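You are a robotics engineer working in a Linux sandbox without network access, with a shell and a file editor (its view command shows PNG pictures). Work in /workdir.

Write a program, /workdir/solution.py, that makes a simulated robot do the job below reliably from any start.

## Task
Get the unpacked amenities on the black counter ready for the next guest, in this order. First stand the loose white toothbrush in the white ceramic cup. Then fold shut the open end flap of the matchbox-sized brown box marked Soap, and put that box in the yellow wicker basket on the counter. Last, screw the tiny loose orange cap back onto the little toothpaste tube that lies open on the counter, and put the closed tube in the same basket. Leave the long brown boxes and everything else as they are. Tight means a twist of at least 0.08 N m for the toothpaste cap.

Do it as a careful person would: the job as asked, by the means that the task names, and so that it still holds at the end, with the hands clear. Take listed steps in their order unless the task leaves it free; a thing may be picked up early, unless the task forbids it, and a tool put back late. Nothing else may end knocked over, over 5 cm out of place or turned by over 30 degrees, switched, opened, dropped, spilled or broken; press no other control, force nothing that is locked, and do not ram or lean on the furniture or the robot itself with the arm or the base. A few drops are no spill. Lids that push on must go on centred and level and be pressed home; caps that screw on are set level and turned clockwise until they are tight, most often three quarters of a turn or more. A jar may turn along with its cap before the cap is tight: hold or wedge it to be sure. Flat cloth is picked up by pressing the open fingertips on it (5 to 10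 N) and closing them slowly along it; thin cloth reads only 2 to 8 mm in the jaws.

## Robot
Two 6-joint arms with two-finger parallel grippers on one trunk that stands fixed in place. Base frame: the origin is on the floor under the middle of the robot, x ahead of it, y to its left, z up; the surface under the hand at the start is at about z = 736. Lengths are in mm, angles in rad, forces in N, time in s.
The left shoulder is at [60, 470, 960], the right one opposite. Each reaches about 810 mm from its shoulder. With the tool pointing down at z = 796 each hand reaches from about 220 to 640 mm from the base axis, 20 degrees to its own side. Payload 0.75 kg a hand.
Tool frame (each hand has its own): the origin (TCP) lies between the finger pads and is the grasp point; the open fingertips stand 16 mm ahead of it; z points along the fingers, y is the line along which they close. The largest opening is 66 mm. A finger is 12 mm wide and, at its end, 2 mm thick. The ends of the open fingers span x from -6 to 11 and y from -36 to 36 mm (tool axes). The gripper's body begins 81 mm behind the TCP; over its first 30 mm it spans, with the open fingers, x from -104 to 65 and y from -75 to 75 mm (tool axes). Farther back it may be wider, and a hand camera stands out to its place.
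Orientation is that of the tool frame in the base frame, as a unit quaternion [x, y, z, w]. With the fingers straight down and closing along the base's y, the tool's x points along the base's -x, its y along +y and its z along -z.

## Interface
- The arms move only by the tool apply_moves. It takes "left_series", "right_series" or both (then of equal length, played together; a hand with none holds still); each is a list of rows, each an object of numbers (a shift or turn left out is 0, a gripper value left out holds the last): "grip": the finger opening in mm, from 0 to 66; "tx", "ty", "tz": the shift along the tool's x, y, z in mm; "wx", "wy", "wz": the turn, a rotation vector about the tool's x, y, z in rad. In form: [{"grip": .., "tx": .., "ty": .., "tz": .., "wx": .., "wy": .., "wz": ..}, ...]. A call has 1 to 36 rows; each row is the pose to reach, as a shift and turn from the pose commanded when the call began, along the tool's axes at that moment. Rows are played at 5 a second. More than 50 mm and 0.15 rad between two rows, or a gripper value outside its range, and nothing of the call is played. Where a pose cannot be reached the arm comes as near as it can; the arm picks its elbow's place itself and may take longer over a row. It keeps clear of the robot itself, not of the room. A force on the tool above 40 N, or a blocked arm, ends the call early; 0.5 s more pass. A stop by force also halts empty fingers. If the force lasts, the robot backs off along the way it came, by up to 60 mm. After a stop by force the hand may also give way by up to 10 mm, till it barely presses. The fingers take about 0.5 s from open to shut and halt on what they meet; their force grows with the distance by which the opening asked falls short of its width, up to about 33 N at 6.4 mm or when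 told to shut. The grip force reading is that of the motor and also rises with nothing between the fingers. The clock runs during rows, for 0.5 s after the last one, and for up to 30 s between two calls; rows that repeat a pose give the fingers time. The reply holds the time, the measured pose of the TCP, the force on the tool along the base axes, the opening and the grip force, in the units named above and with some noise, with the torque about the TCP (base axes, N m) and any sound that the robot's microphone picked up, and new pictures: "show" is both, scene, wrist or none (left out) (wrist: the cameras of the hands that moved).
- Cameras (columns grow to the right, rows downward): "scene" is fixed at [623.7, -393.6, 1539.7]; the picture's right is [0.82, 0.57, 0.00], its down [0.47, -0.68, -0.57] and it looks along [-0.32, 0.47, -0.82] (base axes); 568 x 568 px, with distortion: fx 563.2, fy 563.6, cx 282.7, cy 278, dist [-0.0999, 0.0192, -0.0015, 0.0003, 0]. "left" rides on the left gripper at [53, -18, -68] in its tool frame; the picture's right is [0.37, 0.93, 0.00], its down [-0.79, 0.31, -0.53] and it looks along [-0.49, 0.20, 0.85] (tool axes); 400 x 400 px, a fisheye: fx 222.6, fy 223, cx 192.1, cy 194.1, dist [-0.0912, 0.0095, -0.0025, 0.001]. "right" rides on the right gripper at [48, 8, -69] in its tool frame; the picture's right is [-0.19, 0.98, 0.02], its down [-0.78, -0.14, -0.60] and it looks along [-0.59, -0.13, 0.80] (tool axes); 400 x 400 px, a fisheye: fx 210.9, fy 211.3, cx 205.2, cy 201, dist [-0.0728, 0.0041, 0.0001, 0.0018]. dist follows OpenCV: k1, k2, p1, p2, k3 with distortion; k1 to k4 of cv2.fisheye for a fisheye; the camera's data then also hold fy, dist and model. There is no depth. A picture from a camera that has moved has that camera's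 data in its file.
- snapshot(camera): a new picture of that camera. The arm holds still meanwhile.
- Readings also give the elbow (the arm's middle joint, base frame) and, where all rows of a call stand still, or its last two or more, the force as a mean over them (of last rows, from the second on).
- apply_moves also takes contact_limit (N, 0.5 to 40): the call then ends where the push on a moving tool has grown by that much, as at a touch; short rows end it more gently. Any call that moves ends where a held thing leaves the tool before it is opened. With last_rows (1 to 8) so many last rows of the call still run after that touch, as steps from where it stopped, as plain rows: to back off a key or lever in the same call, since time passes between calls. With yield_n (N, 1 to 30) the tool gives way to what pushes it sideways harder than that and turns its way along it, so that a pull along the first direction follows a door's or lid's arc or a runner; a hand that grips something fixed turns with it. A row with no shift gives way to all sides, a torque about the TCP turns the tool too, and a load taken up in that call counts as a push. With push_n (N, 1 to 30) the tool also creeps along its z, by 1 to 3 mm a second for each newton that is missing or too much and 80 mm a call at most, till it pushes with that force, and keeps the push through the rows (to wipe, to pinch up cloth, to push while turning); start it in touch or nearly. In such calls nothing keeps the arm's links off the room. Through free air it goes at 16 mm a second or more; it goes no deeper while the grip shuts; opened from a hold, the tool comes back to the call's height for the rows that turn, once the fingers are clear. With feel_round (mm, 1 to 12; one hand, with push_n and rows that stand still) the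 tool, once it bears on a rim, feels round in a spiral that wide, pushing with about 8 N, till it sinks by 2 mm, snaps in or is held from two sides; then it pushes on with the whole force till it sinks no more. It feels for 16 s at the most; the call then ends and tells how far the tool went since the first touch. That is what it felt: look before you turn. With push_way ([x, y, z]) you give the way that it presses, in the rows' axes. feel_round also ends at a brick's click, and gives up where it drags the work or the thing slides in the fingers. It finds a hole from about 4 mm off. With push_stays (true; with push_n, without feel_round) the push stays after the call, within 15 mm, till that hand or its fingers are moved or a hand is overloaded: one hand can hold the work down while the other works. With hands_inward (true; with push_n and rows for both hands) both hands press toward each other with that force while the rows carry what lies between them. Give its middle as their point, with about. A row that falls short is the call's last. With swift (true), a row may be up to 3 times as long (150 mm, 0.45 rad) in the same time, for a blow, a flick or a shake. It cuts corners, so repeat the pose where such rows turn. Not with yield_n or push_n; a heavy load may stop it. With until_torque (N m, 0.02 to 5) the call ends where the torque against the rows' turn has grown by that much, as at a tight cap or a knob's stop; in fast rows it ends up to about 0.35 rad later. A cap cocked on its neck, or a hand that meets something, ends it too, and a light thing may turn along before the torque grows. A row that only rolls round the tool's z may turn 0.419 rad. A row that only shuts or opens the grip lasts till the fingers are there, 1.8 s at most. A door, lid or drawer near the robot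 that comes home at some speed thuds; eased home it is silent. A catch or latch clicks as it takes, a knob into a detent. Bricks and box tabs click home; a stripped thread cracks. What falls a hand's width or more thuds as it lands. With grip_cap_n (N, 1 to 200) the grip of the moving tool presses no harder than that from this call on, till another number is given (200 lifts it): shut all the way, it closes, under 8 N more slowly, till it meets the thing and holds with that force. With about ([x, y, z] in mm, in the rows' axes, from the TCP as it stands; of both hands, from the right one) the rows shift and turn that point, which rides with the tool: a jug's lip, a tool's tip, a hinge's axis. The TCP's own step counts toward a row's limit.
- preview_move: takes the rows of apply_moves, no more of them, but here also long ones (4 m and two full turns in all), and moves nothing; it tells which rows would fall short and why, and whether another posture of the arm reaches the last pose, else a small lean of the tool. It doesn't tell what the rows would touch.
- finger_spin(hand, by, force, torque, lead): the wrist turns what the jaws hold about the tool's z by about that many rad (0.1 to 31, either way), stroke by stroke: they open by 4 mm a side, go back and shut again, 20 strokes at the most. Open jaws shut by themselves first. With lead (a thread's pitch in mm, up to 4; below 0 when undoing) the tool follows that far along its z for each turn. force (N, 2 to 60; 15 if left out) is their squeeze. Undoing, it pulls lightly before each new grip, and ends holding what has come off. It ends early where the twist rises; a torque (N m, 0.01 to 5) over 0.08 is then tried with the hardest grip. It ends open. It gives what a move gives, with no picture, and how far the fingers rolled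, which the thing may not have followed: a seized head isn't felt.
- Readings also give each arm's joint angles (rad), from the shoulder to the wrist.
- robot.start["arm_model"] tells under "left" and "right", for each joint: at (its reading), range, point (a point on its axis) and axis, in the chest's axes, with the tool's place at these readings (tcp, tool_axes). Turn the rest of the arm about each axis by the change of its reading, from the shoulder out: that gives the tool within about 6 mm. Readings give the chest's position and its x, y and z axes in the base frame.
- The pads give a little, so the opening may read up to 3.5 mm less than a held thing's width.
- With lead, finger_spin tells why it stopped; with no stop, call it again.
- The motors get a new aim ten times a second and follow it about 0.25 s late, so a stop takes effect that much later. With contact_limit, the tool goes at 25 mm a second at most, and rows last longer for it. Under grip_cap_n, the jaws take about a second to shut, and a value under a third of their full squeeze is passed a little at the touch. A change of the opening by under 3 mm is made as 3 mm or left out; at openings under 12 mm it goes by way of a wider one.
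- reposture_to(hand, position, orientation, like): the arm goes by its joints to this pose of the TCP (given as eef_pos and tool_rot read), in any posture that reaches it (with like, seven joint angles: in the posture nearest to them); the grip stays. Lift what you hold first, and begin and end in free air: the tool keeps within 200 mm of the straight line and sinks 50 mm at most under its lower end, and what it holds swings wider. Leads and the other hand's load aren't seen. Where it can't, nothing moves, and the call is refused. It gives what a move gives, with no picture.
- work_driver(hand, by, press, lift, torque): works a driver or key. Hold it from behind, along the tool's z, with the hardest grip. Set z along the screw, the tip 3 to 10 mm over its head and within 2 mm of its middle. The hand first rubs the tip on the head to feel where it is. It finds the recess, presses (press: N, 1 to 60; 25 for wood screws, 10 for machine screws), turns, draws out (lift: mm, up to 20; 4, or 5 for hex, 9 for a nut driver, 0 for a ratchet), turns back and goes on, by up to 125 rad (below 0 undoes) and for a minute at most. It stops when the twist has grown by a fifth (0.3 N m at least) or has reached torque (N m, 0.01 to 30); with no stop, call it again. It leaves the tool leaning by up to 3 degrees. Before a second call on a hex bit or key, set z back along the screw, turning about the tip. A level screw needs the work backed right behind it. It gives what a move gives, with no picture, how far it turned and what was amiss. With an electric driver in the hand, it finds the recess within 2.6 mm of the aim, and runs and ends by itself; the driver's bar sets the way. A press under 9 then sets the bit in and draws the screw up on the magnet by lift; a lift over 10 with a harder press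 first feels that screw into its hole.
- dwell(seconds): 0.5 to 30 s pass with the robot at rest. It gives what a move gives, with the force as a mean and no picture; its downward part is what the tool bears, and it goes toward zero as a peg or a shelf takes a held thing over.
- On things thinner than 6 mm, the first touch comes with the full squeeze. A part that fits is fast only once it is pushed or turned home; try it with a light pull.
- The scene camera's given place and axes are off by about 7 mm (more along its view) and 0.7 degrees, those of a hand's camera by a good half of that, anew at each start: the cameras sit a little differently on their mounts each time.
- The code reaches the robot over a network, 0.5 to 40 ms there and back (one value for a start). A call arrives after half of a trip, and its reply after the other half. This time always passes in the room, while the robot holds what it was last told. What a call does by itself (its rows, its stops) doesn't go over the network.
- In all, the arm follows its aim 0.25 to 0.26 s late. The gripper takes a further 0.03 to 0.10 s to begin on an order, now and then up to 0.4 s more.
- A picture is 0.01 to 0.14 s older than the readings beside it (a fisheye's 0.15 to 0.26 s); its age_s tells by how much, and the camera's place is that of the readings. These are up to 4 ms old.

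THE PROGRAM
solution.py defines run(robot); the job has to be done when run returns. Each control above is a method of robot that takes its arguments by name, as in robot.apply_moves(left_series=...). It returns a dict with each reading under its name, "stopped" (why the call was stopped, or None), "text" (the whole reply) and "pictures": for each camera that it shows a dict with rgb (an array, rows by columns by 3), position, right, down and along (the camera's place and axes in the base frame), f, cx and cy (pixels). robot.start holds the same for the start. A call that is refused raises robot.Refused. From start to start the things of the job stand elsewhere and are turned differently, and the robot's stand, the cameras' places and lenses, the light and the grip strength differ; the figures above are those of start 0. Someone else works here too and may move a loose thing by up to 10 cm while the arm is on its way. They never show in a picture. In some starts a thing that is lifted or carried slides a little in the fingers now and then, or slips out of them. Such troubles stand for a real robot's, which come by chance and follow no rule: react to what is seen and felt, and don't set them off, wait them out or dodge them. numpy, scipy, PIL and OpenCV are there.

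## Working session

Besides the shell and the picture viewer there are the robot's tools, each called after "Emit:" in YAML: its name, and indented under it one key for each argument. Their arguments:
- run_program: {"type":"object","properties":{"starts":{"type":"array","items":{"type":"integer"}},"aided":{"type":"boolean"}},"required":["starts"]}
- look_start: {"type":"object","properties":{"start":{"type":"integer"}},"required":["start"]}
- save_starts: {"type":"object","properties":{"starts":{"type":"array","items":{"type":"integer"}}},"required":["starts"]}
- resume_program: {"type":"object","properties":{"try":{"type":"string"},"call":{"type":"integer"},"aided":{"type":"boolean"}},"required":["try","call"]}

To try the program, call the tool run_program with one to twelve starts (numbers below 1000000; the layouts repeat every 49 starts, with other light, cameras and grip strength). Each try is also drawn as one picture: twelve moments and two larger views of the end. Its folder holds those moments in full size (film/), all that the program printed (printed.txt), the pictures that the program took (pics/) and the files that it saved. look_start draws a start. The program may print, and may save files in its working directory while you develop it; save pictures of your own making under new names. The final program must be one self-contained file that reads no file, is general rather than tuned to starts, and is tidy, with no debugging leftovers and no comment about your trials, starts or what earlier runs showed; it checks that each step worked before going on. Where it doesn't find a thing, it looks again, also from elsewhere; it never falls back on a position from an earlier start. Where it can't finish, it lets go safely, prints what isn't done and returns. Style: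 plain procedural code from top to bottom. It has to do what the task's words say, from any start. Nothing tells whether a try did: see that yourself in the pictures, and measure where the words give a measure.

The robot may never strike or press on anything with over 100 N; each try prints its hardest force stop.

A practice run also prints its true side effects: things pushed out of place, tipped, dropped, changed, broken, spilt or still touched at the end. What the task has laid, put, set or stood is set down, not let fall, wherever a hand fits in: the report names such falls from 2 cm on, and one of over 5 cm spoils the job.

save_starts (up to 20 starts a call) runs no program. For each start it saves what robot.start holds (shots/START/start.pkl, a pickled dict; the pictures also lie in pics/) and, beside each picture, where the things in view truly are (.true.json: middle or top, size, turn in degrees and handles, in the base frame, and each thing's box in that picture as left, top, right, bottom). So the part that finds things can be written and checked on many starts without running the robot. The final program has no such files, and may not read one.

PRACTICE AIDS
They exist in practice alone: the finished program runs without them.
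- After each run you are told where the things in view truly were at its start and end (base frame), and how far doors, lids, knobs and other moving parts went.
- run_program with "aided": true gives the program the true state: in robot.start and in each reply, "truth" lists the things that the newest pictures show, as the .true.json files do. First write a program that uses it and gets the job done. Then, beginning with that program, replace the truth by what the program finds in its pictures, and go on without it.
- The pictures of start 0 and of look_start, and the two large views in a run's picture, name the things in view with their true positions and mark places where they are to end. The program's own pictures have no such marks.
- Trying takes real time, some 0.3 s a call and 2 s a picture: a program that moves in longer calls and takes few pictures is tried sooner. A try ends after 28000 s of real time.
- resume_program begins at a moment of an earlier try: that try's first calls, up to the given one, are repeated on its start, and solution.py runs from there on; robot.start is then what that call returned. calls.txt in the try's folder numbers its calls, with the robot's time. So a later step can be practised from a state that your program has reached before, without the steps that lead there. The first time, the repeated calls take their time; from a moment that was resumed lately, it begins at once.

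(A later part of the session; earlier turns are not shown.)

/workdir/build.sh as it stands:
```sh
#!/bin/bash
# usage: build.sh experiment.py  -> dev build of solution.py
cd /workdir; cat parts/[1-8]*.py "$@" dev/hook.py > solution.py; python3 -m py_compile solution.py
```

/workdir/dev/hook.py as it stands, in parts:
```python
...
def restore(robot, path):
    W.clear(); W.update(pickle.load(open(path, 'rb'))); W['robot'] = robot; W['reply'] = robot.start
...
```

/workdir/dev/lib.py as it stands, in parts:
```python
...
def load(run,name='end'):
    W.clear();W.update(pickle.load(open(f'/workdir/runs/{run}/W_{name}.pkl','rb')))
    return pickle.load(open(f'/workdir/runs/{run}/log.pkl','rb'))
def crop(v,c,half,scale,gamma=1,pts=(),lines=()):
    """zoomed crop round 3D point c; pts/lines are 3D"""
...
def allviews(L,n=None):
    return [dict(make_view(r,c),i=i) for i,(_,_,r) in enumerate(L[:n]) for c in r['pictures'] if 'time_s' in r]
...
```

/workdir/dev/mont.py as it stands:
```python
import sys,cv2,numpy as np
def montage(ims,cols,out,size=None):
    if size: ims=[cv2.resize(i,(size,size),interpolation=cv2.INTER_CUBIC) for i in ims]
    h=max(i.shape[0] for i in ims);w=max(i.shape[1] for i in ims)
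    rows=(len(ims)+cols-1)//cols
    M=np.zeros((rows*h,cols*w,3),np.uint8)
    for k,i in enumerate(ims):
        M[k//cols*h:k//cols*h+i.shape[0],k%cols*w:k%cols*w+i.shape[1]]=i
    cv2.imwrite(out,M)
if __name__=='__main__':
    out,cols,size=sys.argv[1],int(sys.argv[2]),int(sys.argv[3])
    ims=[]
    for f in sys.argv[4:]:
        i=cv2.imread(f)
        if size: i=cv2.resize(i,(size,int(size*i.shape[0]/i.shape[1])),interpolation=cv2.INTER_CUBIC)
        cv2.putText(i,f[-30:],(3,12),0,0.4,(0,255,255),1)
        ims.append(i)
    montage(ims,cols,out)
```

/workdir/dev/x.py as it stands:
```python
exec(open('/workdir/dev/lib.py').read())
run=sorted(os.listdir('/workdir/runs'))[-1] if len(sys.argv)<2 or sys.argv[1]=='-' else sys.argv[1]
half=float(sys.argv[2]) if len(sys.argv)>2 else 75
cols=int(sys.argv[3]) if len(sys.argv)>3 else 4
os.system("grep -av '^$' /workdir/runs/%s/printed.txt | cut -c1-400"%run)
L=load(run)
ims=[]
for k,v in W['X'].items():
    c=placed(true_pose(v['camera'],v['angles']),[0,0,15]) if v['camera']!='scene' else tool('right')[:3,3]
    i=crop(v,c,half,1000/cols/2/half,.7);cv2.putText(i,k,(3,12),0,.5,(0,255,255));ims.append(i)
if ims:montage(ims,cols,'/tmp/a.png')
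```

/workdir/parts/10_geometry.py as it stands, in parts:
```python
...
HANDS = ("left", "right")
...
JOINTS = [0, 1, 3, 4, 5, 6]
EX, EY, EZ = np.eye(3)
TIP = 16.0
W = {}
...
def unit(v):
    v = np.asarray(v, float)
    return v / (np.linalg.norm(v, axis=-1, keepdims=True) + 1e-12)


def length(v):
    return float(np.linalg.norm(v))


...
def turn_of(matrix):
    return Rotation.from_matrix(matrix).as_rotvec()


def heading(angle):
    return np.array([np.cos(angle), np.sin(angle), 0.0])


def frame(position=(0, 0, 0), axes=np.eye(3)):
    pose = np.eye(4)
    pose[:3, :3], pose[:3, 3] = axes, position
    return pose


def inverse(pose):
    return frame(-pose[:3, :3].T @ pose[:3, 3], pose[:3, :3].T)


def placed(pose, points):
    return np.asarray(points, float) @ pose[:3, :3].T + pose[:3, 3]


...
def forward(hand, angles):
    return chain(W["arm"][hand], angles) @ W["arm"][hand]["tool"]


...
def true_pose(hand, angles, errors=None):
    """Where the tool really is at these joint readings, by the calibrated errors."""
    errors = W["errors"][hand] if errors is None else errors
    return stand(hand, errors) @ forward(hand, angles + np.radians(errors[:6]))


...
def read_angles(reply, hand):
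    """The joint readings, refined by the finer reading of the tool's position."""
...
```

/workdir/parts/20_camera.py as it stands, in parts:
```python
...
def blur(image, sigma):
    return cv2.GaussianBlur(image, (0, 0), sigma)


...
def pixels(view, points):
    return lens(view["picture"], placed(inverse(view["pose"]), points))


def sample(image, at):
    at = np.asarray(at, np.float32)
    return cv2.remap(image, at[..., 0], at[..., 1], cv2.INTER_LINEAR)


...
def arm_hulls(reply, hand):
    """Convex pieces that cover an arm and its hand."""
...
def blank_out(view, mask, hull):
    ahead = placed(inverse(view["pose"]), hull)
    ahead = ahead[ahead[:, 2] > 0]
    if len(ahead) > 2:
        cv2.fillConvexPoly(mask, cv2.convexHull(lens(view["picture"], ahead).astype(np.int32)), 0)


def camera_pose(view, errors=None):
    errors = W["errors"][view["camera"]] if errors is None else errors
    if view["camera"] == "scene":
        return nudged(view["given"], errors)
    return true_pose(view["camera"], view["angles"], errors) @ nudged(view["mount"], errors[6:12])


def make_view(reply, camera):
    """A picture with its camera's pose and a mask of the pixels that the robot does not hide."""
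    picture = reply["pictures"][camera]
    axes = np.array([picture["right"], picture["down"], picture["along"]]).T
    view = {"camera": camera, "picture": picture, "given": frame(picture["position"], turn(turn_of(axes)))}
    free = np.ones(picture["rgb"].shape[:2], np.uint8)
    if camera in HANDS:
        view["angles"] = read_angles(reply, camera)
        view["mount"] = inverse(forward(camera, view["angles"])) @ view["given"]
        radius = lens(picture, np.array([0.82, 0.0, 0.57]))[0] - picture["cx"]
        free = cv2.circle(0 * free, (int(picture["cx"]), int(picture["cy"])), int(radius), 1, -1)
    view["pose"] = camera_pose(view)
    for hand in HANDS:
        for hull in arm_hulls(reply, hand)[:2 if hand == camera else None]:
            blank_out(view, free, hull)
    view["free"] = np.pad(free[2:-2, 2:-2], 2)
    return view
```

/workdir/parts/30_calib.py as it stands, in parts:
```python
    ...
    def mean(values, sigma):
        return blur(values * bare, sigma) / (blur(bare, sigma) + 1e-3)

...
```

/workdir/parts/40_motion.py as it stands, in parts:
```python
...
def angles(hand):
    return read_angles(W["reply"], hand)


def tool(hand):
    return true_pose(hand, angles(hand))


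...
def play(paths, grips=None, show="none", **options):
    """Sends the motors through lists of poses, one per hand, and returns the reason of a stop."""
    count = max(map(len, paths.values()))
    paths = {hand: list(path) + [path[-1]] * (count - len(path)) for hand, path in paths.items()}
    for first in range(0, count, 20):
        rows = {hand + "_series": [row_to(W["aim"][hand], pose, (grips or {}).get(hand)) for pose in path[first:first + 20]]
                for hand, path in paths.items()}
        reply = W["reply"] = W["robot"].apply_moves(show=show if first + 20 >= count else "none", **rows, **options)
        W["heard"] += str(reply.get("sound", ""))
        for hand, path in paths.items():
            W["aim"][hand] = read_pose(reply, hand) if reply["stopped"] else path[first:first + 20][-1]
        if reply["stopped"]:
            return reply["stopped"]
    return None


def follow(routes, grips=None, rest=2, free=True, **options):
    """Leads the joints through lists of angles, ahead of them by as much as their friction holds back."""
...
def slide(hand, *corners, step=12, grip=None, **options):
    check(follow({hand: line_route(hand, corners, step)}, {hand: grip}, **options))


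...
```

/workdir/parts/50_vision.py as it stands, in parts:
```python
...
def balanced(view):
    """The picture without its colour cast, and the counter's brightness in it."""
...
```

View /tmp/a.png

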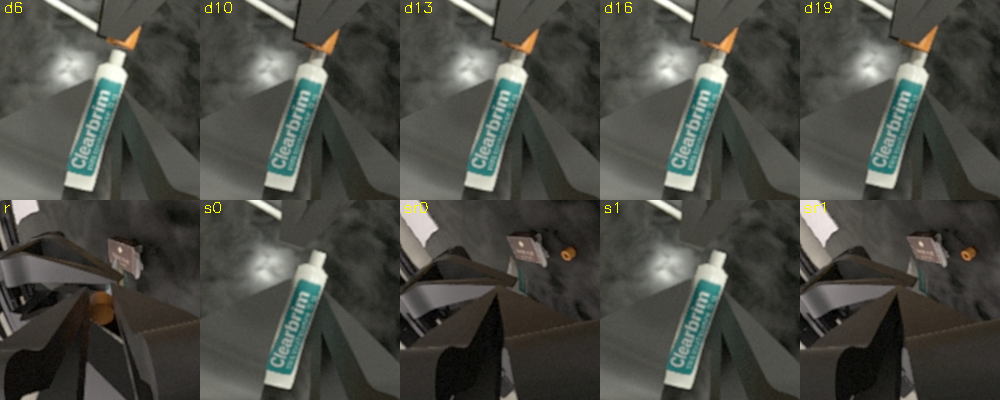

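```bash
cd /workdir && sed -i 's/reply.get("sound", "")/reply.get("heard", "")/' parts/40_motion.py && cat > exp/e6.py <<'E'
def run(robot):
    restore(robot, '/workdir/runs/008_start0/W_end.pkl')
    W['X'] = X = {}
    slide('right', tool('right') @ frame(-EZ * 60))
    q0 = {h: angles(h) + W['sag'][h] for h in HANDS}
    W['D'] = D = []
    for d in (0, 4, 0, 10, 0, 20, 0, 50, 0):
        t0 = W['reply']['time_s']
        play({h: [forward(h, q0[h] + d / 1000 * np.array([-1, -1, 1, 1, 1, -1]))] for h in HANDS})
        for s in (0.5, 0.5, 1, 2, 4, 8, None):
            D.append((d, W['reply']['time_s'] - t0, {h: (angles(h) - q0[h]) * 1000 * np.array([-1, -1, 1, 1, 1, -1]) for h in HANDS}))
            print(d, '%.1f' % D[-1][1], D[-1][2]['left'].round(1), D[-1][2]['right'].round(1), W['reply']['right_wrist_force'], W['reply'].get('right_mean force'))
            if s: W['reply'] = robot.dwell(seconds=s)
E
./build.sh exp/e6.py
```

```text
(no output)
```

Emit:
resume_program:
  try: "008_start0"
  call: 47

```text
start 0: the program ran to its end; ended at 279 s after 64 calls; force stops 0; side effects: toothpaste is still touched; toothpaste/cap is still touched; picture: runs/010_start0/film.png
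truly, at the start (base frame, mm): toothbrush middle [408.0, -126.0, 743.0], turned -18.0 degrees; toothbrush cup top [565.0, -154.0, 742.0], turned -86.0 degrees; right end flap middle [313.0, 146.0, 757.0], turned to 121.2 degrees (shut 0.0, open 165.0); soap box middle [317.0, 180.0, 744.0], turned -97.0 degrees; counter basket middle [539.0, 101.0, 771.0], turned 82.0 degrees; toothpaste tube middle [339.0, -27.0, 743.0], turned 4.0 degrees; toothpaste cap middle [310.0, -42.0, 742.0], turned -67.0 degrees; shampoo bottle cap middle [585.0, 262.0, 804.0], turned -46.0 degrees; toothbrush cup middle [565.0, -154.0, 786.0], turned -86.0 degrees; body wash bottle cap middle [595.0, 323.0, 804.0], turned -58.0 degrees; small shampoo bottle middle [585.0, 262.0, 772.0], turned -46.0 degrees; lotion bottle cap middle [576.0, 392.0, 804.0], turned -55.0 degrees
truly, at the end (base frame, mm): toothbrush middle [408.0, -126.0, 743.0], turned -18.0 degrees; toothbrush cup top [565.0, -154.0, 742.0], turned -86.0 degrees; right end flap middle [313.0, 146.0, 757.0], turned to 121.2 degrees (shut 0.0, open 165.0); soap box middle [317.0, 180.0, 744.0], turned -97.0 degrees; counter basket middle [539.0, 101.0, 771.0], turned 82.0 degrees; toothpaste tube middle [346.0, 53.0, 860.0], turned 1.0 degrees; toothpaste cap middle [348.0, -38.0, 924.0], turned 126.0 degrees; left end flap middle [320.0, 205.0, 744.0], turned to -0.0 degrees (shut 0.0, open 165.0); toothbrush cup middle [565.0, -154.0, 786.0], turned -86.0 degrees; shampoo bottle cap middle [585.0, 262.0, 804.0], turned -46.0 degrees; small shampoo bottle middle [585.0, 262.0, 772.0], turned -46.0 degrees; left end flap middle [647.0, -86.0, 742.0], turned to -0.0 degrees (shut 0.0, open 165.0); body wash bottle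 cap middle [595.0, 323.0, 804.0], turned -58.0 degrees; small body wash bottle middle [595.0, 323.0, 772.0], turned -58.0 degrees; comb box middle [651.0, -182.0, 742.0], turned 92.0 degrees; right end flap middle [714.0, -80.0, 745.0], turned to -0.0 degrees (shut 0.0, open 165.0)
truly, parts that move: right end flap turns from 0 (shut) to 165 (open) degrees: 121.2 at the start, 121.2 to 121.2 on the way, 121.2 at the end; right end flap turns from 0 (shut) to 165 (open) degrees: 121.2 at the start, 121.2 to 121.2 on the way, 121.2 at the end; left end flap turns from 0 (shut) to 165 (open) degrees: -0 at the start, -0 to -0 on the way, -0 at the end; left end flap turns from 0 (shut) to 165 (open) degrees: -0 at the start, -0 to -0 on the way, -0 at the end; right end flap turns from 0 (shut) to 165 (open) degrees: -0 at the start, -0 to -0 on the way, -0 at the end
```

```bash
cd /workdir && python3 dev/x.py
```

```text
0 0.7 [ 1.1 -2.5  2.9 -4.4 -3.4 -3.3] [ 2.1 -7.9  6.7  9.3  7.  12.1] [-2.2, 0.3, -2.9] None
0 1.8 [ 1.1 -2.5  2.9 -4.4 -3.4 -3.3] [ 1.8 -7.7  6.8  8.3  7.1 12.1] [-1.3, 0.3, -3.1] [-1.95, 0.29, -3.16]
0 2.8 [ 1.1 -2.5  2.9 -4.4 -3.4 -3.3] [ 1.8 -7.7  6.8  8.3  7.1 12.1] [-1.3, 0.1, -4.2] [-1.44, 0.7, -3.25]
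0 4.3 [ 1.1 -2.5  2.9 -4.4 -3.4 -3.3] [ 1.8 -7.7  6.8  8.3  7.1 12.1] [-1.5, 0.7, -4.2] [-1.83, 0.54, -3.0]
0 6.9 [ 1.1 -2.5  2.9 -4.4 -3.4 -3.3] [ 1.8 -7.7  6.8  8.3  7.1 12.1] [-1.8, 0.3, -3.2] [-1.52, 0.54, -3.07]
0 11.4 [ 1.1 -2.5  2.9 -4.4 -3.4 -3.3] [ 1.8 -7.7  6.8  8.3  7.1 12.1] [-1.7, 0.4, -3.0] [-1.47, 0.64, -3.16]
0 19.9 [ 1.1 -2.5  2.9 -4.4 -3.4 -3.3] [ 1.8 -7.5  6.8  8.3  7.2 12.1] [-1.6, 1.8, -3.3] [-1.57, 0.51, -3.21]
4 0.9 [ 2.2 -2.7  2.9 -4.4  1.7 -3.3] [ 3.3 -7.7  6.6 13.3  8.6 18.1] [7.8, 6.7, -2.2] None
4 1.9 [ 2.2 -2.7  2.9 -4.4  1.7 -3.3] [ 3.  -7.4  6.7 15.3  6.8 21.1] [5.6, 5.5, -3.8] [6.72, 6.07, -3.13]
4 3.0 [ 2.2 -2.7  2.9 -4.4  1.7 -3.3] [ 3.  -7.4  6.7 15.3  6.8 21.1] [6.0, 5.4, -3.1] [6.27, 5.42, -3.19]
4 4.5 [ 2.2 -2.7  2.9 -4.4  1.7 -3.3] [ 3.  -7.4  6.7 15.3  6.8 21.1] [6.3, 5.5, -3.2] [6.04, 5.52, -3.37]
4 7.1 [ 3.6 -2.4  2.8 -2.3  6.5  1.7] [ 3.  -7.4  6.7 15.3  6.8 21.1] [5.4, 5.3, -3.3] [6.06, 5.48, -3.13]
4 11.6 [ 3.6 -2.4  2.8 -2.3  6.5  1.7] [ 3.  -7.4  6.7 15.3  6.8 21.1] [5.3, 5.4, -3.6] [6.0, 5.5, -3.26]
4 20.1 [ 3.6 -2.2  2.9 -2.3  6.6  1.7] [ 3.  -7.4  6.7 15.3  6.8 21.1] [5.8, 6.6, -2.4] [6.04, 5.55, -3.23]
0 0.8 [ 3.7 -2.1  3.3 -2.5  6.7  1.7] [ 3.2 -7.4  6.9 16.2  2.8 21.1] [4.8, 2.0, -2.3] None
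0 1.8 [ 3.7 -2.1  3.3 -2.5  6.7  1.7] [ 3.2 -7.4  6.9 16.2  2.8 21.1] [6.2, 2.7, -1.9] [4.89, 2.38, -1.95]
0 2.9 [ 3.7 -2.1  3.3 -2.5  6.7  1.7] [ 3.2 -7.4  6.9 16.2  2.8 21.1] [5.5, 2.4, -2.2] [4.84, 2.1, -2.07]
0 4.4 [ 3.7 -2.1  3.3 -2.5  6.7  1.7] [ 3.2 -7.4  6.9 16.2  2.8 21.1] [4.4, 3.2, -2.4] [4.78, 2.19, -2.13]
0 6.9 [ 3.7 -2.1  3.3 -2.5  6.7  1.7] [ 3.2 -7.4  6.9 16.2  2.8 21.1] [4.7, 2.6, -1.5] [5.01, 2.49, -1.85]
0 11.5 [ 3.7 -2.1  3.3 -2.5  6.7  1.7] [ 3.2 -7.4  6.9 16.2  2.8 21.1] [4.6, 2.2, -2.2] [4.89, 2.34, -2.04]
0 20.0 [ 3.7 -1.9  3.3 -2.5  6.7  1.7] [ 3.2 -7.4  6.9 16.2  2.8 21.1] [4.6, 1.9, -1.2] [4.9, 2.33, -2.09]
10 0.8 [ 8.9 -3.2  2.4  6.8 10.8  8.7] [ 9.2 -6.9  6.9 13.3 14.3 18.1] [6.9, 8.1, -4.7] None
10 1.8 [ 9.6 -3.3  2.5  6.7 11.1  8.7] [10.1 -6.8  7.  13.2 16.1 18.1] [8.1, 8.5, -3.8] [7.72, 8.66, -4.08]
10 2.9 [ 9.6 -3.3  2.5  6.7 11.1  8.7] [10.1 -6.8  7.  13.2 16.1 18.1] [7.8, 9.1, -4.3] [7.49, 8.77, -4.04]
10 4.4 [ 9.6 -3.3  2.5  6.7 11.1  8.7] [10.1 -6.8  7.  13.2 16.1 18.1] [8.1, 9.2, -4.0] [7.42, 8.64, -4.08]
10 6.9 [ 9.6 -3.3  2.5  6.7 11.1  8.7] [10.1 -6.8  7.  13.2 16.1 18.1] [6.6, 9.0, -3.0] [7.28, 8.88, -4.11]
10 11.5 [ 9.6 -3.3  2.5  6.7 11.1  8.7] [10.1 -6.8  7.  13.2 16.1 18.1] [7.1, 8.6, -4.1] [7.34, 8.88, -4.23]
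10 20.0 [ 9.3 -3.   2.8  6.6 10.6  8.7] [ 9.9 -6.7  7.1 13.2 15.6 18.1] [7.2, 9.1, -4.3] [7.28, 8.77, -4.12]
0 0.8 [ 2.7 -2.6  3.5 -0.6  3.8  0.7] [ 2.8 -7.5  6.5  6.3  1.8  5.1] [-1.9, -4.2, -3.6] None
0 1.8 [ 2.9 -2.5  3.5 -7.6  3.8 -3.3] [ 2.7 -7.7  6.3  6.4  1.7  5.1] [-1.9, -3.3, -3.4] [-1.69, -3.49, -3.32]
0 2.9 [ 2.9 -2.5  3.5 -7.6  3.8 -3.3] [ 2.7 -7.7  6.3  6.4  1.7  5.1] [-1.5, -4.1, -3.6] [-1.35, -3.54, -3.5]
0 4.4 [ 2.9 -2.5  3.5 -7.6  3.8 -3.3] [ 2.7 -7.7  6.3  6.4  1.7  5.1] [-2.3, -3.8, -3.4] [-1.7, -3.7, -3.31]
0 6.9 [ 3.  -2.6  3.4 -7.5  3.7 -3.3] [ 2.7 -7.7  6.3  6.4  1.7  5.1] [-2.0, -3.4, -2.4] [-1.65, -3.59, -3.39]
0 11.5 [ 3.  -2.6  3.4 -7.5  3.7 -3.3] [ 2.7 -7.7  6.3  6.4  1.7  5.1] [-1.2, -3.6, -2.4] [-1.6, -3.53, -3.29]
0 20.0 [ 2.8 -2.6  3.1 -7.5  3.7 -3.3] [ 2.7 -7.7  6.3  6.4  1.7  5.1] [-1.6, -4.1, -2.7] [-1.6, -3.51, -3.28]
20 0.8 [17.7 -2.8 12.8 14.7 14.1 19.7] [16.  -7.  13.4 21.9 22.1 23.1] [11.0, 11.5, -6.5] None
20 1.8 [17.3 -2.9 15.4 16.5 14.3 19.7] [16.6 -5.9 18.3 35.9 21.2 37.1] [12.8, 11.3, -5.4] [12.0, 11.17, -5.84]
20 2.9 [17.3 -2.9 15.4 16.5 14.3 19.7] [16.6 -5.9 18.3 35.9 21.2 37.1] [12.7, 10.7, -5.1] [12.9, 10.96, -5.51]
20 4.4 [17.3 -2.9 15.4 16.5 14.3 19.7] [16.6 -5.9 18.3 35.9 21.2 37.1] [13.0, 10.9, -6.1] [12.57, 11.1, -5.88]
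20 6.9 [17.3 -2.9 15.4 16.5 14.3 19.7] [16.6 -5.9 18.3 35.9 21.2 37.1] [13.6, 11.1, -5.8] [12.58, 10.96, -5.42]
20 11.5 [17.3 -2.9 15.4 16.5 14.3 19.7] [16.6 -5.9 18.3 35.9 21.2 37.1] [12.9, 10.5, -5.6] [12.58, 10.88, -5.7]
20 20.0 [17.2 -2.8 15.6 17.  14.  19.7] [16.6 -5.9 18.3 35.9 21.2 37.1] [13.3, 10.5, -5.6] [12.48, 10.88, -5.58]
0 0.9 [ 2.6 -1.9 10.4 -2.6  4.   1.7] [ 2.8 -6.   8.6  8.3  4.7  5.1] [-5.4, -7.3, -3.2] None
0 1.9 [ 1.5 -2.1 10.4 -2.5  3.7  1.7] [ 2.8 -6.   8.6  8.3  4.7  5.1] [-5.3, -5.9, -3.3] [-5.29, -7.01, -3.21]
0 2.9 [ 1.5 -2.1 10.4 -2.5  3.7  1.7] [ 2.8 -6.   8.6  8.3  4.7  5.1] [-5.2, -6.6, -2.5] [-5.23, -7.04, -3.21]
0 4.5 [ 1.5 -2.1 10.4 -2.5  3.7  1.7] [ 2.8 -6.   8.6  8.3  4.7  5.1] [-5.2, -6.4, -2.6] [-5.27, -6.92, -3.12]
0 7.0 [ 1.5 -1.9 10.4 -2.5  3.8  1.7] [ 2.8 -6.   8.6  8.3  4.7  5.1] [-5.6, -7.1, -3.4] [-5.23, -6.79, -3.27]
0 11.6 [ 1.6 -2.  10.2 -2.4  3.7  1.7] [ 2.8 -6.   8.6  8.3  4.7  5.1] [-6.2, -7.6, -2.9] [-5.17, -6.98, -2.99]
0 20.1 [ 1.6 -2.  10.2 -2.4  3.7  1.7] [ 2.6 -6.   8.3  8.4  4.7  5.1] [-5.1, -7.0, -2.7] [-5.25, -6.74, -3.1]
50 0.8 [46.3 27.7 42.6 37.6 40.2 40.7] [43.  23.5 45.6 60.1 41.7 63.1] [11.2, 11.1, -4.5] None
50 1.8 [49.1 27.9 43.9 40.  43.7 40.7] [48.1 25.7 49.2 64.2 51.7 65.1] [7.5, 8.6, -4.7] [8.62, 9.44, -5.16]
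50 2.8 [49.1 27.9 43.9 40.  43.7 40.7] [48.1 25.7 49.2 64.2 51.7 65.1] [8.7, 8.1, -5.6] [7.97, 8.69, -5.13]
50 4.4 [49.1 27.9 43.9 40.  43.7 40.7] [48.1 25.7 49.2 64.2 51.7 65.1] [7.7, 8.6, -5.5] [7.95, 8.52, -5.19]
50 6.9 [49.3 28.  44.2 39.9 43.8 40.7] [48.1 25.7 49.2 64.2 51.7 65.1] [8.0, 8.7, -4.5] [7.89, 8.49, -5.01]
50 11.5 [49.3 28.  44.2 39.9 43.8 40.7] [48.1 25.7 49.2 64.2 51.7 65.1] [8.2, 8.3, -5.6] [7.74, 8.48, -5.03]
50 20.0 [49.3 28.  44.2 39.9 43.8 40.7] [48.1 25.7 49.2 64.2 51.7 65.1] [8.4, 8.7, -5.8] [7.96, 8.49, -5.08]
0 0.8 [ 5.1 15.6 17.6  7.   5.8  8.7] [ 2.9 14.  14.6 16.1  2.9 16.1] [-9.5, -10.6, 2.2] None
0 1.8 [ 4.3 14.4 14.8  2.6  4.5  6.7] [ 1.9 12.1 12.9 15.   2.1 16.1] [-7.7, -9.6, 3.5] [-8.62, -9.92, 2.81]
0 2.8 [ 4.3 14.4 14.8  2.6  4.5  6.7] [ 1.9 12.1 12.9 15.   2.1 16.1] [-8.7, -9.7, 2.2] [-7.98, -9.62, 2.57]
0 4.4 [ 4.3 14.4 14.8  2.6  4.5  6.7] [ 1.9 12.1 12.9 15.   2.1 16.1] [-8.1, -9.9, 2.7] [-7.59, -9.51, 3.2]
0 6.9 [ 4.3 14.4 14.8  2.6  4.5  6.7] [ 1.9 12.1 12.9 15.   2.1 16.1] [-8.1, -10.2, 3.0] [-7.87, -9.64, 2.91]
0 11.5 [ 4.3 14.4 14.8  2.6  4.5  6.7] [ 1.9 12.1 12.9 15.   2.1 16.1] [-8.1, -9.3, 3.5] [-8.05, -9.55, 2.73]
0 20.0 [ 4.3 14.4 14.8  2.6  4.5  6.7] [ 2.  12.  12.8 15.   2.  16.1] [-7.3, -9.4, 3.1] [-7.95, -9.54, 2.79]
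[64 t=279] KEEP end
```

```bash
cd /workdir && cat >> dev/lib.py <<'E'
def jac(h,q):
    P=forward(h,q);return np.array([np.r_[(forward(h,q+s)[:3,3]-P[:3,3])/1000,turn_of(forward(h,q+s)[:3,:3]@P[:3,:3].T)]*1e5 for s in np.eye(6)*1e-5]).T
def taus(r,h):
    return jac(h,read_angles(r,h)).T@np.r_[r.get(h+'_mean force',r[h+'_wrist_force']),r[h+'_wrist_torque']]
E
cat > /tmp/a.py <<'E'
exec(open('/workdir/dev/lib.py').read())
L=load('010_start0');D=W['D'];s=np.array([-1,-1,1,1,1,-1])
for h in HANDS:
  E=[];T=[]
  for b in range(9):
    t=np.mean([taus(L[2+7*b+k][2],h) for k in range(4,7)],0)*s
    e=D[7*b+6][0]-D[7*b+6][2][h];E.append(e);T.append(-t)
    print(h,D[7*b][0],e.round(1),-t,np.array(L[2+7*b+6][2][h+'_joint angles'])[JOINTS]/(2*np.pi/4096))
  E=np.array(E);T=np.array(T)
  print([np.polyfit(E[:,j]/1000,T[:,j],1).round(2) for j in range(6)])
for k in range(7):print(taus(L[9+k][2],'left')*s)
E
python3 /tmp/a.py
```

```text
left 0 [-1.1  2.5 -2.9  4.4  3.4  3.3] [ 0.09  0.64 -1.06  0.32  0.23  0.  ] [ 425.69  311.61 1295.97 1196.89  523.47  491.53]
left 4 [ 0.4  6.2  1.1  6.3 -2.6  2.3] [ 0.62  0.29 -0.77  0.38  0.22 -0.07] [ 424.39  311.61 1295.97 1198.19  529.99  488.27]
left 0 [-3.7  1.9 -3.3  2.5 -6.7 -1.7] [ 0.33  0.72 -1.48  0.4  -0.33  0.08] [ 424.39  311.61 1295.97 1198.19  529.99  488.27]
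left 10 [ 0.7 13.   7.2  3.4 -0.6  1.3] [-0.75  0.92  1.7  -0.57  1.24 -0.03] [ 419.82  311.61 1295.97 1204.06  532.6   483.71]
left 0 [-2.8  2.6 -3.1  7.5 -3.7  3.3] [ 1.05  0.86 -3.07  0.96 -0.7   0.04] [ 424.39  311.61 1295.97 1194.93  528.04  491.53]
left 20 [ 2.8 22.8  4.4  3.   6.   0.3] [-1.91  3.38  2.13 -0.75  2.5  -0.11] [ 415.26  312.91 1305.1  1210.58  534.56  476.54]
left 0 [ -1.6   2.  -10.2   2.4  -3.7  -1.7] [ 0.85  0.88 -3.06  1.14 -0.73 -0.09] [ 425.69  311.61 1300.54 1198.19  528.04  488.27]
left 50 [ 0.7 22.   5.8 10.1  6.2  9.3] [-1.74  3.24  1.99 -0.81  2.45 -0.04] [ 395.05  292.7  1323.35 1225.57  554.11  462.85]
left 0 [ -4.3 -14.4 -14.8  -2.6  -4.5  -6.7] [ 1.61 -1.14 -3.26  1.1  -1.78  0.05] [ 423.08  301.83 1303.8  1201.45  528.04  485.01]
[array([-438.72,   -0.41]), array([115.43,   0.34]), array([271.92,  -0.29]), array([-89.24,   0.61]), array([260.44,   0.53]), array([-4.1 , -0.01])]
right 0 [ -1.8   7.5  -6.8  -8.3  -7.2 -12.1] [ 0.49  1.52 -1.24  0.24  0.23  0.04] [ 481.1   211.87 1260.77  926.35  416.56 1816.19]
right 4 [  1.   11.4  -2.7 -11.3  -2.8 -17.1] [-0.77  1.28  1.37 -0.33  0.81 -0.01] [ 481.1   211.87 1260.77  930.91  416.56 1810.32]
right 0 [ -3.2   7.4  -6.9 -16.2  -2.8 -21.1] [-1.08  0.82  0.87 -0.08  0.6  -0.08] [ 481.1   211.87 1260.77  931.56  413.96 1810.32]
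right 10 [ 0.1 16.7  2.9 -3.2 -5.6 -8.1] [-0.75  1.59  2.05 -0.47  1.55 -0.01] [ 476.54  210.56 1260.77  929.61  422.43 1812.28]
right 0 [-2.7  7.7 -6.3 -6.4 -1.7 -5.1] [-0.12  1.83 -2.28  0.54 -0.29  0.04] [ 481.1   211.87 1260.77  925.04  413.3  1820.75]
right 20 [  3.4  25.9   1.7 -15.9  -1.2 -17.1] [-1.77  2.16  3.11 -0.67  1.81 -0.06] [ 471.97  210.56 1267.29  944.6   425.69 1799.89]
right 0 [-2.6  6.  -8.3 -8.4 -4.7 -5.1] [ 0.44  1.93 -3.7   0.87 -0.82  0.05] [ 481.1   210.56 1262.08  926.35  415.26 1820.75]
right 50 [  1.9  24.3   0.8 -14.2  -1.7 -15.1] [-0.88  2.09  1.73 -0.32  1.67 -0.09] [ 451.77  189.7  1288.15  962.85  445.9  1781.64]
right 0 [ -2.  -12.  -12.8 -15.   -2.  -16.1] [ 0.85 -0.96 -2.76  0.7  -1.52 -0.02] [ 481.1   198.18 1264.03  930.91  413.3  1813.58]
[array([-250.3 ,   -0.56]), array([71.83,  0.61]), array([399.28,   1.61]), array([21.46,  0.29]), array([39.72,  0.58]), array([6.83, 0.07])]
[-0.33 -0.59  0.65 -0.31 -0.41  0.08]
[-0.4  -0.64  0.76 -0.37 -0.41  0.09]
[-0.52 -0.63  0.77 -0.39 -0.37  0.09]
[-0.61 -0.63  0.71 -0.39 -0.34  0.1 ]
[-0.51 -0.5   0.81 -0.36 -0.33  0.06]
[-0.63 -0.17  0.73 -0.35 -0.17  0.05]
[-0.73 -0.22  0.78 -0.41 -0.16  0.1 ]
```

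```bash
cd /workdir
cat > parts/45_outline.py <<'E'
# ------------------------------------------------- fitting shapes to outlines

def rings(profile, corners=20):
    """A body along z, as a stack of ellipses given by rows of z and the two half axes."""
    around = np.linspace(0, 2 * np.pi, corners, endpoint=False)
    return np.array([np.column_stack([a * np.cos(around), b * np.sin(around), z + 0 * around]) for z, a, b in profile])


def behind_fingers(view, points):
    """Which points a finger of either hand hides from the camera."""
    ways = unit(view["pose"][:3, 3] - points)
    sight = points[:, None] + ways[:, None] * np.arange(3, 60, 1.5)[:, None]
    hidden = np.zeros(len(points), bool)
    for pose, width in view["hands"].values():
        x, y, z = np.moveaxis(placed(inverse(pose), sight), -1, 0)
        back, out = TIP + 0.7 - z, np.abs(y) - width / 2
        hidden |= ((back > 0) & (np.abs(x - 2.5) < 6 + 0.25 * back) & (out > 0) & (out < 3.5 + 0.55 * back)).any(1)
    return hidden


def outline(view, body):
    """Points on a body's outline, as mixes of its corners, and their outward normals in the picture."""
    at = pixels(view, body).reshape(-1, 2).astype(np.float32)
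    count = body.shape[1]
    hulls = [k * count + cv2.convexHull(at[k * count:(k + 2) * count], returnPoints=False)[:, 0] for k in range(len(body) - 1)]
    mixes, normals = [], []
    for hull in hulls:
        sides = at[np.roll(hull, -1)] - at[hull]
        run = np.append(0, np.cumsum(np.linalg.norm(sides, axis=1)))
        places = np.interp(np.arange(0, run[-1], max(1.5, run[-1] / 150)), run, np.arange(len(run)))
        side, part = places.astype(int) % len(hull), places[:, None] % 1
        mixes.append(np.eye(len(at))[hull[side]] * (1 - part) + np.eye(len(at))[np.roll(hull, -1)[side]] * part)
        normals.append(unit(sides[side, ::-1] * [1, -1]))
    mixes, normals = np.concatenate(mixes), np.concatenate(normals)
    outer = [all(cv2.pointPolygonTest(at[hull], point, False) < 0 for hull in hulls) for point in mixes @ at + normals]
    shown = outer & ~behind_fingers(view, mixes @ body.reshape(-1, 3)) & (sample(view["clear"], [mixes @ at])[0] > 0)
    return mixes[shown], normals[shown]


def find_edges(view, body, signal, reach):
    """For each outline point the place within reach (mm) where the signal falls off most, and its weight."""
    mixes, normals = outline(view, body)
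    if not len(mixes):
        return mixes, normals, normals, np.zeros(0)
    at = mixes @ pixels(view, body).reshape(-1, 2)
    reach = max(2.0, reach * view["picture"]["f"] / length(body.mean((0, 1)) - view["pose"][:3, 3]))
    offsets = np.arange(-np.ceil(4 * reach) - 2, np.ceil(4 * reach) + 3) / 4
    levels = sample(signal, at[:, None] + normals[:, None] * offsets[:, None])
    falls, offsets = levels[:, :-4] - levels[:, 4:], offsets[2:-2]
    best = (falls * (1 - 0.5 * (offsets / reach) ** 2)).argmax(1)
    strength = falls[np.arange(len(at)), best]
    return mixes, normals, at + normals * offsets[best, None], np.clip(2 * strength - 0.5, 0, 1)


def fit_outlines(sights, guess, spread, reaches=(5, 3, 1.5, 1)):
    """Fits numbers so that bodies match their pictures. A sight is a view, its signal and the body by the numbers.

    Returns the numbers and, for each sight, the share of its outline that was found in place."""
    x = guess = np.array(guess, float)
    for reach in reaches:
        edges = [find_edges(view, body(x), signal, reach) for view, signal, body in sights]

        def gaps(x):
            return [((mixes @ pixels(view, body(x)).reshape(-1, 2) - places) * normals).sum(1)
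                    for (view, _, body), (mixes, normals, places, _) in zip(sights, edges)]

        def misses(x):
            gap = np.concatenate(gaps(x))
            soft = gap / (1 + (gap / (0.5 * reach)) ** 2) ** 0.35
            return np.append(soft * np.concatenate([edge[3] for edge in edges]), (x - guess) / spread)

        x = least_squares(misses, x, x_scale=spread, max_nfev=8).x
    return x, [float(((np.abs(gap) < 1.2) * edge[3]).sum() / (len(gap) + 3)) for gap, edge in zip(gaps(x), edges)]


E
python3 - <<'E'
import re
p='/workdir/parts/20_camera.py';s=open(p).read()
old=s[s.index('    view["pose"] = camera_pose(view)\n    for hand in HANDS:'):]
new='''    view["pose"] = camera_pose(view)
    view["hands"] = {hand: (true_pose(hand, read_angles(reply, hand)), reply[hand + "_opening"]) for hand in HANDS}
    hulls = {hand: arm_hulls(reply, hand) for hand in HANDS}
    view["clear"] = np.pad(free[2:-2, 2:-2], 2)
    for hull in [hull for hand in HANDS if hand != camera for hull in hulls[hand][2:]]:
        blank_out(view, view["clear"], hull)
    view["free"] = view["clear"].copy()
    for hull in hulls["left"][:2] + hulls["right"][:2]:
        blank_out(view, view["free"], hull)
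    return view


'''
open(p,'w').write(s.replace(old,new))
E
cat >> parts/50_vision.py <<'E'
def lightness(view):
    return 0.8 * np.sqrt(blur(balanced(view)[0][..., 1], 0.5))


def redness(view):
    image = blur(balanced(view)[0], 0.6)
    return 0.8 * (np.sqrt(image[..., 0]) - 0.8 * np.sqrt(image[..., 2]))


def cap_body(radius, height):
    return rings([(0, radius, radius), (height, radius, radius)])


TUBE = np.array([(0, 3.1, 3.1), (-6.5, 3.1, 3.1), (-10, 6.7, 6.7), (-35, 4.5, 7.3), (-65, 0.8, 9.5)])


E
cat >> dev/lib.py <<'E'
def overlay(v,bodies,c,half,scale,gamma=.7):
    pts=[outline(v,b)[0]@b.reshape(-1,3) for b in bodies]
    return crop(v,c,half,scale,gamma,pts=np.concatenate(pts))
E
cat > /tmp/a.py <<'E'
exec(open('/workdir/dev/lib.py').read())
L=load('007_start0');V=allviews(L[1:]);z=W['counter']
print([(v['i'],v['camera']) for v in V])
cap=lambda x:cap_body(x[2],x[3])+[x[0],x[1],z+x[4]]
ims=[]
for vs in (V[:1],V[1:2],V[:2]):
    t=time.time();x,q=fit_outlines([(v,redness(v),cap) for v in vs],[309,-45,5.5,11,0],[10,10,.5,.7,.3]);print(x,q,time.time()-t)
ims+=[overlay(v,[cap(x)],cap(x).mean((0,1)),25,5) for v in V[:2]]
def tube(x):
    P=TUBE.copy();P[:2,1:]+=x[4];P[1,0]+=x[5];P[2,0]+=x[6];P[2,1:]+=x[7];P[3,2]+=x[8];P[4,0]+=x[9];P[4,2]+=x[10]
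    w=heading(x[2]);return placed(frame([x[0],x[1],z+x[3]],np.column_stack([-EZ,np.cross(w,-EZ),w])),rings(P))
for vs in (V[4:5],V[5:6],V[4:6]):
    t=time.time();x,q=fit_outlines([(v,lightness(v),tube) for v in vs],[342,-62,-1.55,6.8]+[0]*7,[10,10,.3,.3]+[2]*7);print(x,q,time.time()-t)
ims+=[overlay(v,[tube(x)],tube(x)[3].mean(0),75,3.3) for v in V[4:6]]
montage([np.vstack(ims[:2]),ims[3]],2,'/tmp/a.png')
E
python3 /tmp/a.py
```

```text
[(4, 'right'), (6, 'right'), (8, 'right'), (10, 'right'), (18, 'left'), (24, 'left'), (26, 'left'), (28, 'left')]
[312.22 -45.18   6.36  11.1    0.02] [0.9464285969734192] 0.04648017883300781
[312.12 -45.06   6.28  11.32   0.03] [0.9558823704719543] 0.041620492935180664
[312.21 -45.1    6.35  11.17   0.01] [0.9454545378684998, 0.9558823704719543] 0.029989957809448242
[342.48 -63.53  -1.52   6.82   0.3    0.46   1.78   0.19   0.43  -1.08   1.2 ] [0.9797979593276978] 0.09201860427856445
[342.21 -63.4   -1.52   6.81   0.13   0.51   1.91   0.13   0.32  -0.91   1.08] [0.9831223487854004] 0.09502553939819336
[342.31 -63.41  -1.52   6.9    0.15   0.5    1.97   0.14   0.36  -0.9    1.11] [0.9848484992980957, 0.9829787015914917] 0.1264345645904541
```

View /tmp/a.png

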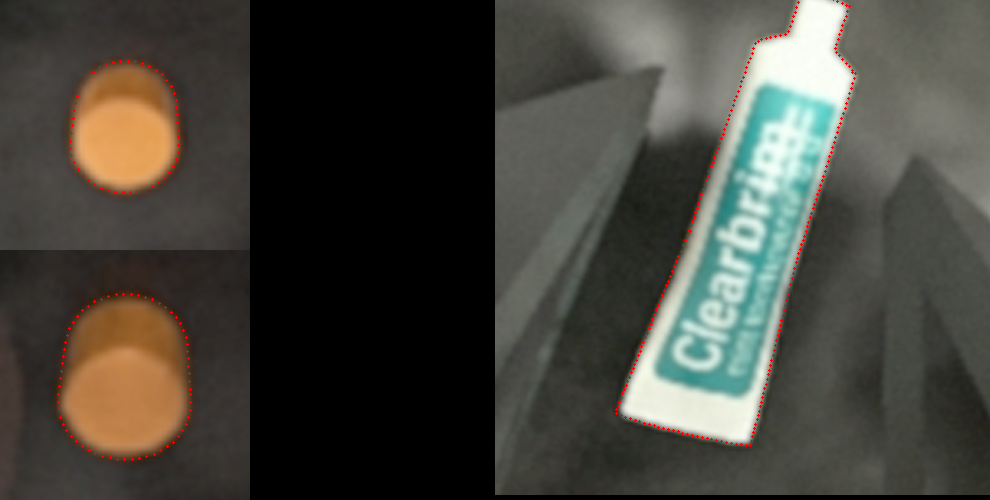

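```bash
cd /workdir && cat > exp/e7.py <<'E'
def gap(q):
    N = inverse(true_pose('right', q[6:])) @ true_pose('left', q[:6]) @ W['neck']
    return np.append(N[:3, 3], N[:2, 2])
def both():
    return np.append(angles('left'), angles('right'))
def run(robot):
    restore(robot, '/workdir/runs/008_start0/W_end.pkl')
    W['X'] = X = {}
    slide('right', tool('right') @ frame(-EZ * 20), rest=5)
    goal = gap(both()); rng = np.random.default_rng(0)
    use = [3, 4, 5, 9, 10]
    for n in range(12):
        goal[:3] += [*rng.normal(0, .7, 2), -1.0]
        out = []
        for k in range(6):
            q = both(); e = goal - gap(q); out.append(e[:3].round(1))
            if k and length(e[:2]) < 0.35 or k == 5: break
            J = np.array([(gap(q + s) - gap(q)) * 1e4 for s in np.eye(12)[use] * 1e-4]).T
            w = np.array([1, 1, 1, 20, 20])
            dq = np.zeros(12); dq[use] = np.linalg.lstsq(np.vstack([J * w[:, None], 10 * np.eye(5)]), np.append(e * w, np.zeros(5)), rcond=None)[0]
            follow({'left': [(q + dq)[:6]], 'right': [(q + dq)[6:]]}, rest=5)
            if n < 4: print('   want', (dq * 1000).round(0), 'got', ((both() - q) * 1000).round(0))
        print(n, *out)
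E
./build.sh exp/e7.py
```

```text
(no output)
```

Emit:
resume_program:
  try: "008_start0"
  call: 47

```text
start 0: the program ran to its end; ended at 171 s after 42 calls; force stops 0; side effects: toothpaste is still touched; toothpaste/cap is still touched; picture: runs/011_start0/film.png
truly, at the start (base frame, mm): toothbrush middle [408.0, -126.0, 743.0], turned -18.0 degrees; toothbrush cup top [565.0, -154.0, 742.0], turned -86.0 degrees; right end flap middle [313.0, 146.0, 757.0], turned to 121.2 degrees (shut 0.0, open 165.0); soap box middle [317.0, 180.0, 744.0], turned -97.0 degrees; counter basket middle [539.0, 101.0, 771.0], turned 82.0 degrees; toothpaste tube middle [339.0, -27.0, 743.0], turned 4.0 degrees; toothpaste cap middle [310.0, -42.0, 742.0], turned -67.0 degrees; shampoo bottle cap middle [585.0, 262.0, 804.0], turned -46.0 degrees; toothbrush cup middle [565.0, -154.0, 786.0], turned -86.0 degrees; body wash bottle cap middle [595.0, 323.0, 804.0], turned -58.0 degrees; small shampoo bottle middle [585.0, 262.0, 772.0], turned -46.0 degrees; lotion bottle cap middle [576.0, 392.0, 804.0], turned -55.0 degrees
truly, at the end (base frame, mm): toothbrush middle [408.0, -126.0, 743.0], turned -18.0 degrees; toothbrush cup top [565.0, -154.0, 742.0], turned -86.0 degrees; right end flap middle [313.0, 146.0, 757.0], turned to 121.2 degrees (shut 0.0, open 165.0); soap box middle [317.0, 180.0, 744.0], turned -97.0 degrees; counter basket middle [539.0, 101.0, 771.0], turned 82.0 degrees; toothpaste tube middle [345.0, 44.0, 862.0], turned 1.0 degrees; toothpaste cap middle [349.0, -1.0, 897.0], turned 124.0 degrees; left end flap middle [320.0, 205.0, 744.0], turned to -0.0 degrees (shut 0.0, open 165.0); toothbrush cup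 middle [565.0, -154.0, 786.0], turned -86.0 degrees; shampoo bottle cap middle [585.0, 262.0, 804.0], turned -46.0 degrees; small shampoo bottle middle [585.0, 262.0, 772.0], turned -46.0 degrees; left end flap middle [647.0, -86.0, 742.0], turned to -0.0 degrees (shut 0.0, open 165.0); body wash bottle cap middle [595.0, 323.0, 804.0], turned -58.0 degrees; comb box middle [651.0, -182.0, 742.0], turned 92.0 degrees; small body wash bottle middle [595.0, 323.0, 772.0], turned -58.0 degrees; right end flap middle [714.0, -80.0, 745.0], turned to -0.0 degrees (shut 0.0, open 165.0)
truly, parts that move: right end flap turns from 0 (shut) to 165 (open) degrees: 121.2 at the start, 121.2 to 121.2 on the way, 121.2 at the end; right end flap turns from 0 (shut) to 165 (open) degrees: 121.2 at the start, 121.2 to 121.2 on the way, 121.2 at the end; left end flap turns from 0 (shut) to 165 (open) degrees: -0 at the start, -0 to -0 on the way, -0 at the end; left end flap turns from 0 (shut) to 165 (open) degrees: -0 at the start, -0 to -0 on the way, -0 at the end; right end flap turns from 0 (shut) to 165 (open) degrees: -0 at the start, -0 to -0 on the way, -0 at the end
```

```bash
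cd /workdir && python3 dev/x.py | tr -s ' '
```

```text
 want [ 0. 0. 0. 4. 5. -0. 0. 0. 0. 2. 2. 0.] got [ 0. 1. -1. 5. 7. 0. -1. 0. 0. 5. 5. -1.]
0 [ 0.1 -0.1 -1. ] [-0.1 0. 0.7]
 want [0. 0. 0. 2. 1. 0. 0. 0. 0. 1. 1. 0.] got [ 0. 0. 0. 0. 0. 0. 0. -0. 0. -0. 0. -0.]
1 [ 0.4 0.1 -0.3] [ 0.1 0.1 -0.3]
 want [0. 0. 0. 5. 6. 0. 0. 0. 0. 7. 2. 0.] got [-0. -0. 1. 7. 9. 0. 0. 0. -0. -4. -0. 5.]
 want [ 0. 0. 0. -1. -2. 1. 0. 0. 0. 10. 3. 0.] got [ 0. -0. 0. -0. 0. 0. 0. -0. -1. 9. 4. 3.]
2 [-0.2 0.3 -1.3] [0.3 2. 0.3] [0. 0. 0.3]
 want [0. 0. 0. 4. 2. 0. 0. 0. 0. 5. 4. 0.] got [-0. -0. 0. -0. 0. 2. 0. 0. 0. 0. 0. 0.]
 want [0. 0. 0. 4. 2. 0. 0. 0. 0. 5. 4. 0.] got [ 1. 1. -1. 9. -1. 5. -0. -0. 1. 14. 0. 4.]
 want [ 0. 0. 0. -5. 1. -5. 0. 0. 0. -9. 3. 0.] got [ -0. -0. 0. -2. 3. -15. -0. 0. 0. -14. 3. 7.]
 want [ 0. 0. 0. -1. -4. 3. 0. 0. 0. 8. -2. 0.] got [ 0. -0. -0. -7. 0. 10. -0. -2. 1. 14. 1. -7.]
 want [ 0. 0. 0. 4. -1. -1. 0. 0. 0. -9. -0. 0.] got [ 0. 0. 0. 0. 0. 0. 0. 1. -1. -11. -1. -2.]
3 [ 0.9 0.7 -0.7] [ 0.9 0.7 -0.7] [ 0.2 -0.7 0.2] [-0.2 1.3 0.5] [ 1.1 -1.5 -0.4] [0.6 0.1 0. ]
4 [ 0.1 -0.8 -1. ] [-0.9 -0.5 -0.4] [-0.4 -0.4 -0.2] [0.1 1.8 0.1] [-0.1 0.7 0.1] [-0.6 -1.2 -0.6]
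5 [-1.1 -1.2 -1.6] [ 0.4 -1.2 -0.7] [ 1. -0.6 0.3] [0.6 1. 0.4] [-1.7 -0.7 -1. ] [-0.5 0.1 0.1]
6 [-2.1 -0.1 -0.9] [-0.9 0.5 -0.3] [-0.2 -1.2 -0.3] [0.9 1. 0.6] [-0.6 1. 0.9] [ 0.4 -0.8 -0.9]
7 [-0.4 -1.4 -1.9] [1.1 0.2 0.5] [-0.3 0.1 1. ] [ 1.4 0.4 -0.9] [-0.8 0.3 -0.2] [-0.6 -0.1 0. ]
8 [-1. -0.3 -1. ] [-0.7 -1.3 0.6] [ 0.4 0.6 -0.1] [ 0.5 0.6 -0.1] [-1. 0.7 0.2] [ 1.3 -2.1 -1. ]
9 [ 1.6 -1.3 -2. ] [-1.6 -0.1 -0. ] [3.2 1.4 0.5] [-1.4 -1.1 -0.8] [ 1. -0.3 -1. ] [-0.1 1.6 0.7]
10 [-0.1 2.6 -0.3] [ 0.1 -0.2 -0.3]
11 [-0.4 0. -1.3] [ 0.1 0.3 -0.9]
[42 t=171] KEEP end
```

```bash
cd /workdir && cat > exp/e8.py <<'E'
def run(robot):
    restore(robot, '/workdir/runs/008_start0/W_end.pkl')
    W['X'] = X = {}
    slide('right', tool('right') @ frame(-EZ * 50), rest=5)
    q0 = {h: angles(h) + W['sag'][h] for h in HANDS}
    W['D'] = D = []
    for j in (3, 4, 0, 2):
        for d in list(range(0, 24, 2)) + list(range(24, -1, -2)):
            play({h: [forward(h, q0[h] + np.eye(6)[j] * d / 1000)] * 6 for h in HANDS})
            D.append([(angles(h) - q0[h]) * 1000 for h in HANDS] + [np.eye(6)[j] * d])
E
./build.sh exp/e8.py; python3 -c "import matplotlib" 
```

```text
Traceback (most recent call last):
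  File "<string>", line 1, in <module>
    import matplotlib
ModuleNotFoundError: No module named 'matplotlib'
```

Emit:
resume_program:
  try: "008_start0"
  call: 47

```text
start 0: the program ran to its end; ended at 275 s after 101 calls; force stops 0; side effects: toothpaste is still touched; toothpaste/cap is still touched; picture: runs/012_start0/film.png
truly, at the start (base frame, mm): toothbrush middle [408.0, -126.0, 743.0], turned -18.0 degrees; toothbrush cup top [565.0, -154.0, 742.0], turned -86.0 degrees; right end flap middle [313.0, 146.0, 757.0], turned to 121.2 degrees (shut 0.0, open 165.0); soap box middle [317.0, 180.0, 744.0], turned -97.0 degrees; counter basket middle [539.0, 101.0, 771.0], turned 82.0 degrees; toothpaste tube middle [339.0, -27.0, 743.0], turned 4.0 degrees; toothpaste cap middle [310.0, -42.0, 742.0], turned -67.0 degrees; shampoo bottle cap middle [585.0, 262.0, 804.0], turned -46.0 degrees; toothbrush cup middle [565.0, -154.0, 786.0], turned -86.0 degrees; body wash bottle cap middle [595.0, 323.0, 804.0], turned -58.0 degrees; small shampoo bottle middle [585.0, 262.0, 772.0], turned -46.0 degrees; lotion bottle cap middle [576.0, 392.0, 804.0], turned -55.0 degrees
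truly, at the end (base frame, mm): toothbrush middle [408.0, -126.0, 743.0], turned -18.0 degrees; toothbrush cup top [565.0, -154.0, 742.0], turned -86.0 degrees; right end flap middle [313.0, 146.0, 757.0], turned to 121.2 degrees (shut 0.0, open 165.0); soap box middle [317.0, 180.0, 744.0], turned -97.0 degrees; counter basket middle [539.0, 101.0, 771.0], turned 82.0 degrees; toothpaste tube middle [345.0, 52.0, 853.0], turned 1.0 degrees; toothpaste cap middle [348.0, -29.0, 909.0], turned 125.0 degrees; left end flap middle [320.0, 205.0, 744.0], turned to -0.0 degrees (shut 0.0, open 165.0); toothbrush cup middle [565.0, -154.0, 786.0], turned -86.0 degrees; shampoo bottle cap middle [585.0, 262.0, 804.0], turned -46.0 degrees; small shampoo bottle middle [585.0, 262.0, 772.0], turned -46.0 degrees; left end flap middle [647.0, -86.0, 742.0], turned to -0.0 degrees (shut 0.0, open 165.0); body wash bottle cap middle [595.0, 323.0, 804.0], turned -58.0 degrees; comb box middle [651.0, -182.0, 742.0], turned 92.0 degrees; small body wash bottle middle [595.0, 323.0, 772.0], turned -58.0 degrees; right end flap middle [714.0, -80.0, 745.0], turned to -0.0 degrees (shut 0.0, open 165.0)
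truly, parts that move: right end flap turns from 0 (shut) to 165 (open) degrees: 121.2 at the start, 121.2 to 121.2 on the way, 121.2 at the end; right end flap turns from 0 (shut) to 165 (open) degrees: 121.2 at the start, 121.2 to 121.2 on the way, 121.2 at the end; left end flap turns from 0 (shut) to 165 (open) degrees: -0 at the start, -0 to -0 on the way, -0 at the end; left end flap turns from 0 (shut) to 165 (open) degrees: -0 at the start, -0 to -0 on the way, -0 at the end; right end flap turns from 0 (shut) to 165 (open) degrees: -0 at the start, -0 to -0 on the way, -0 at the end
```

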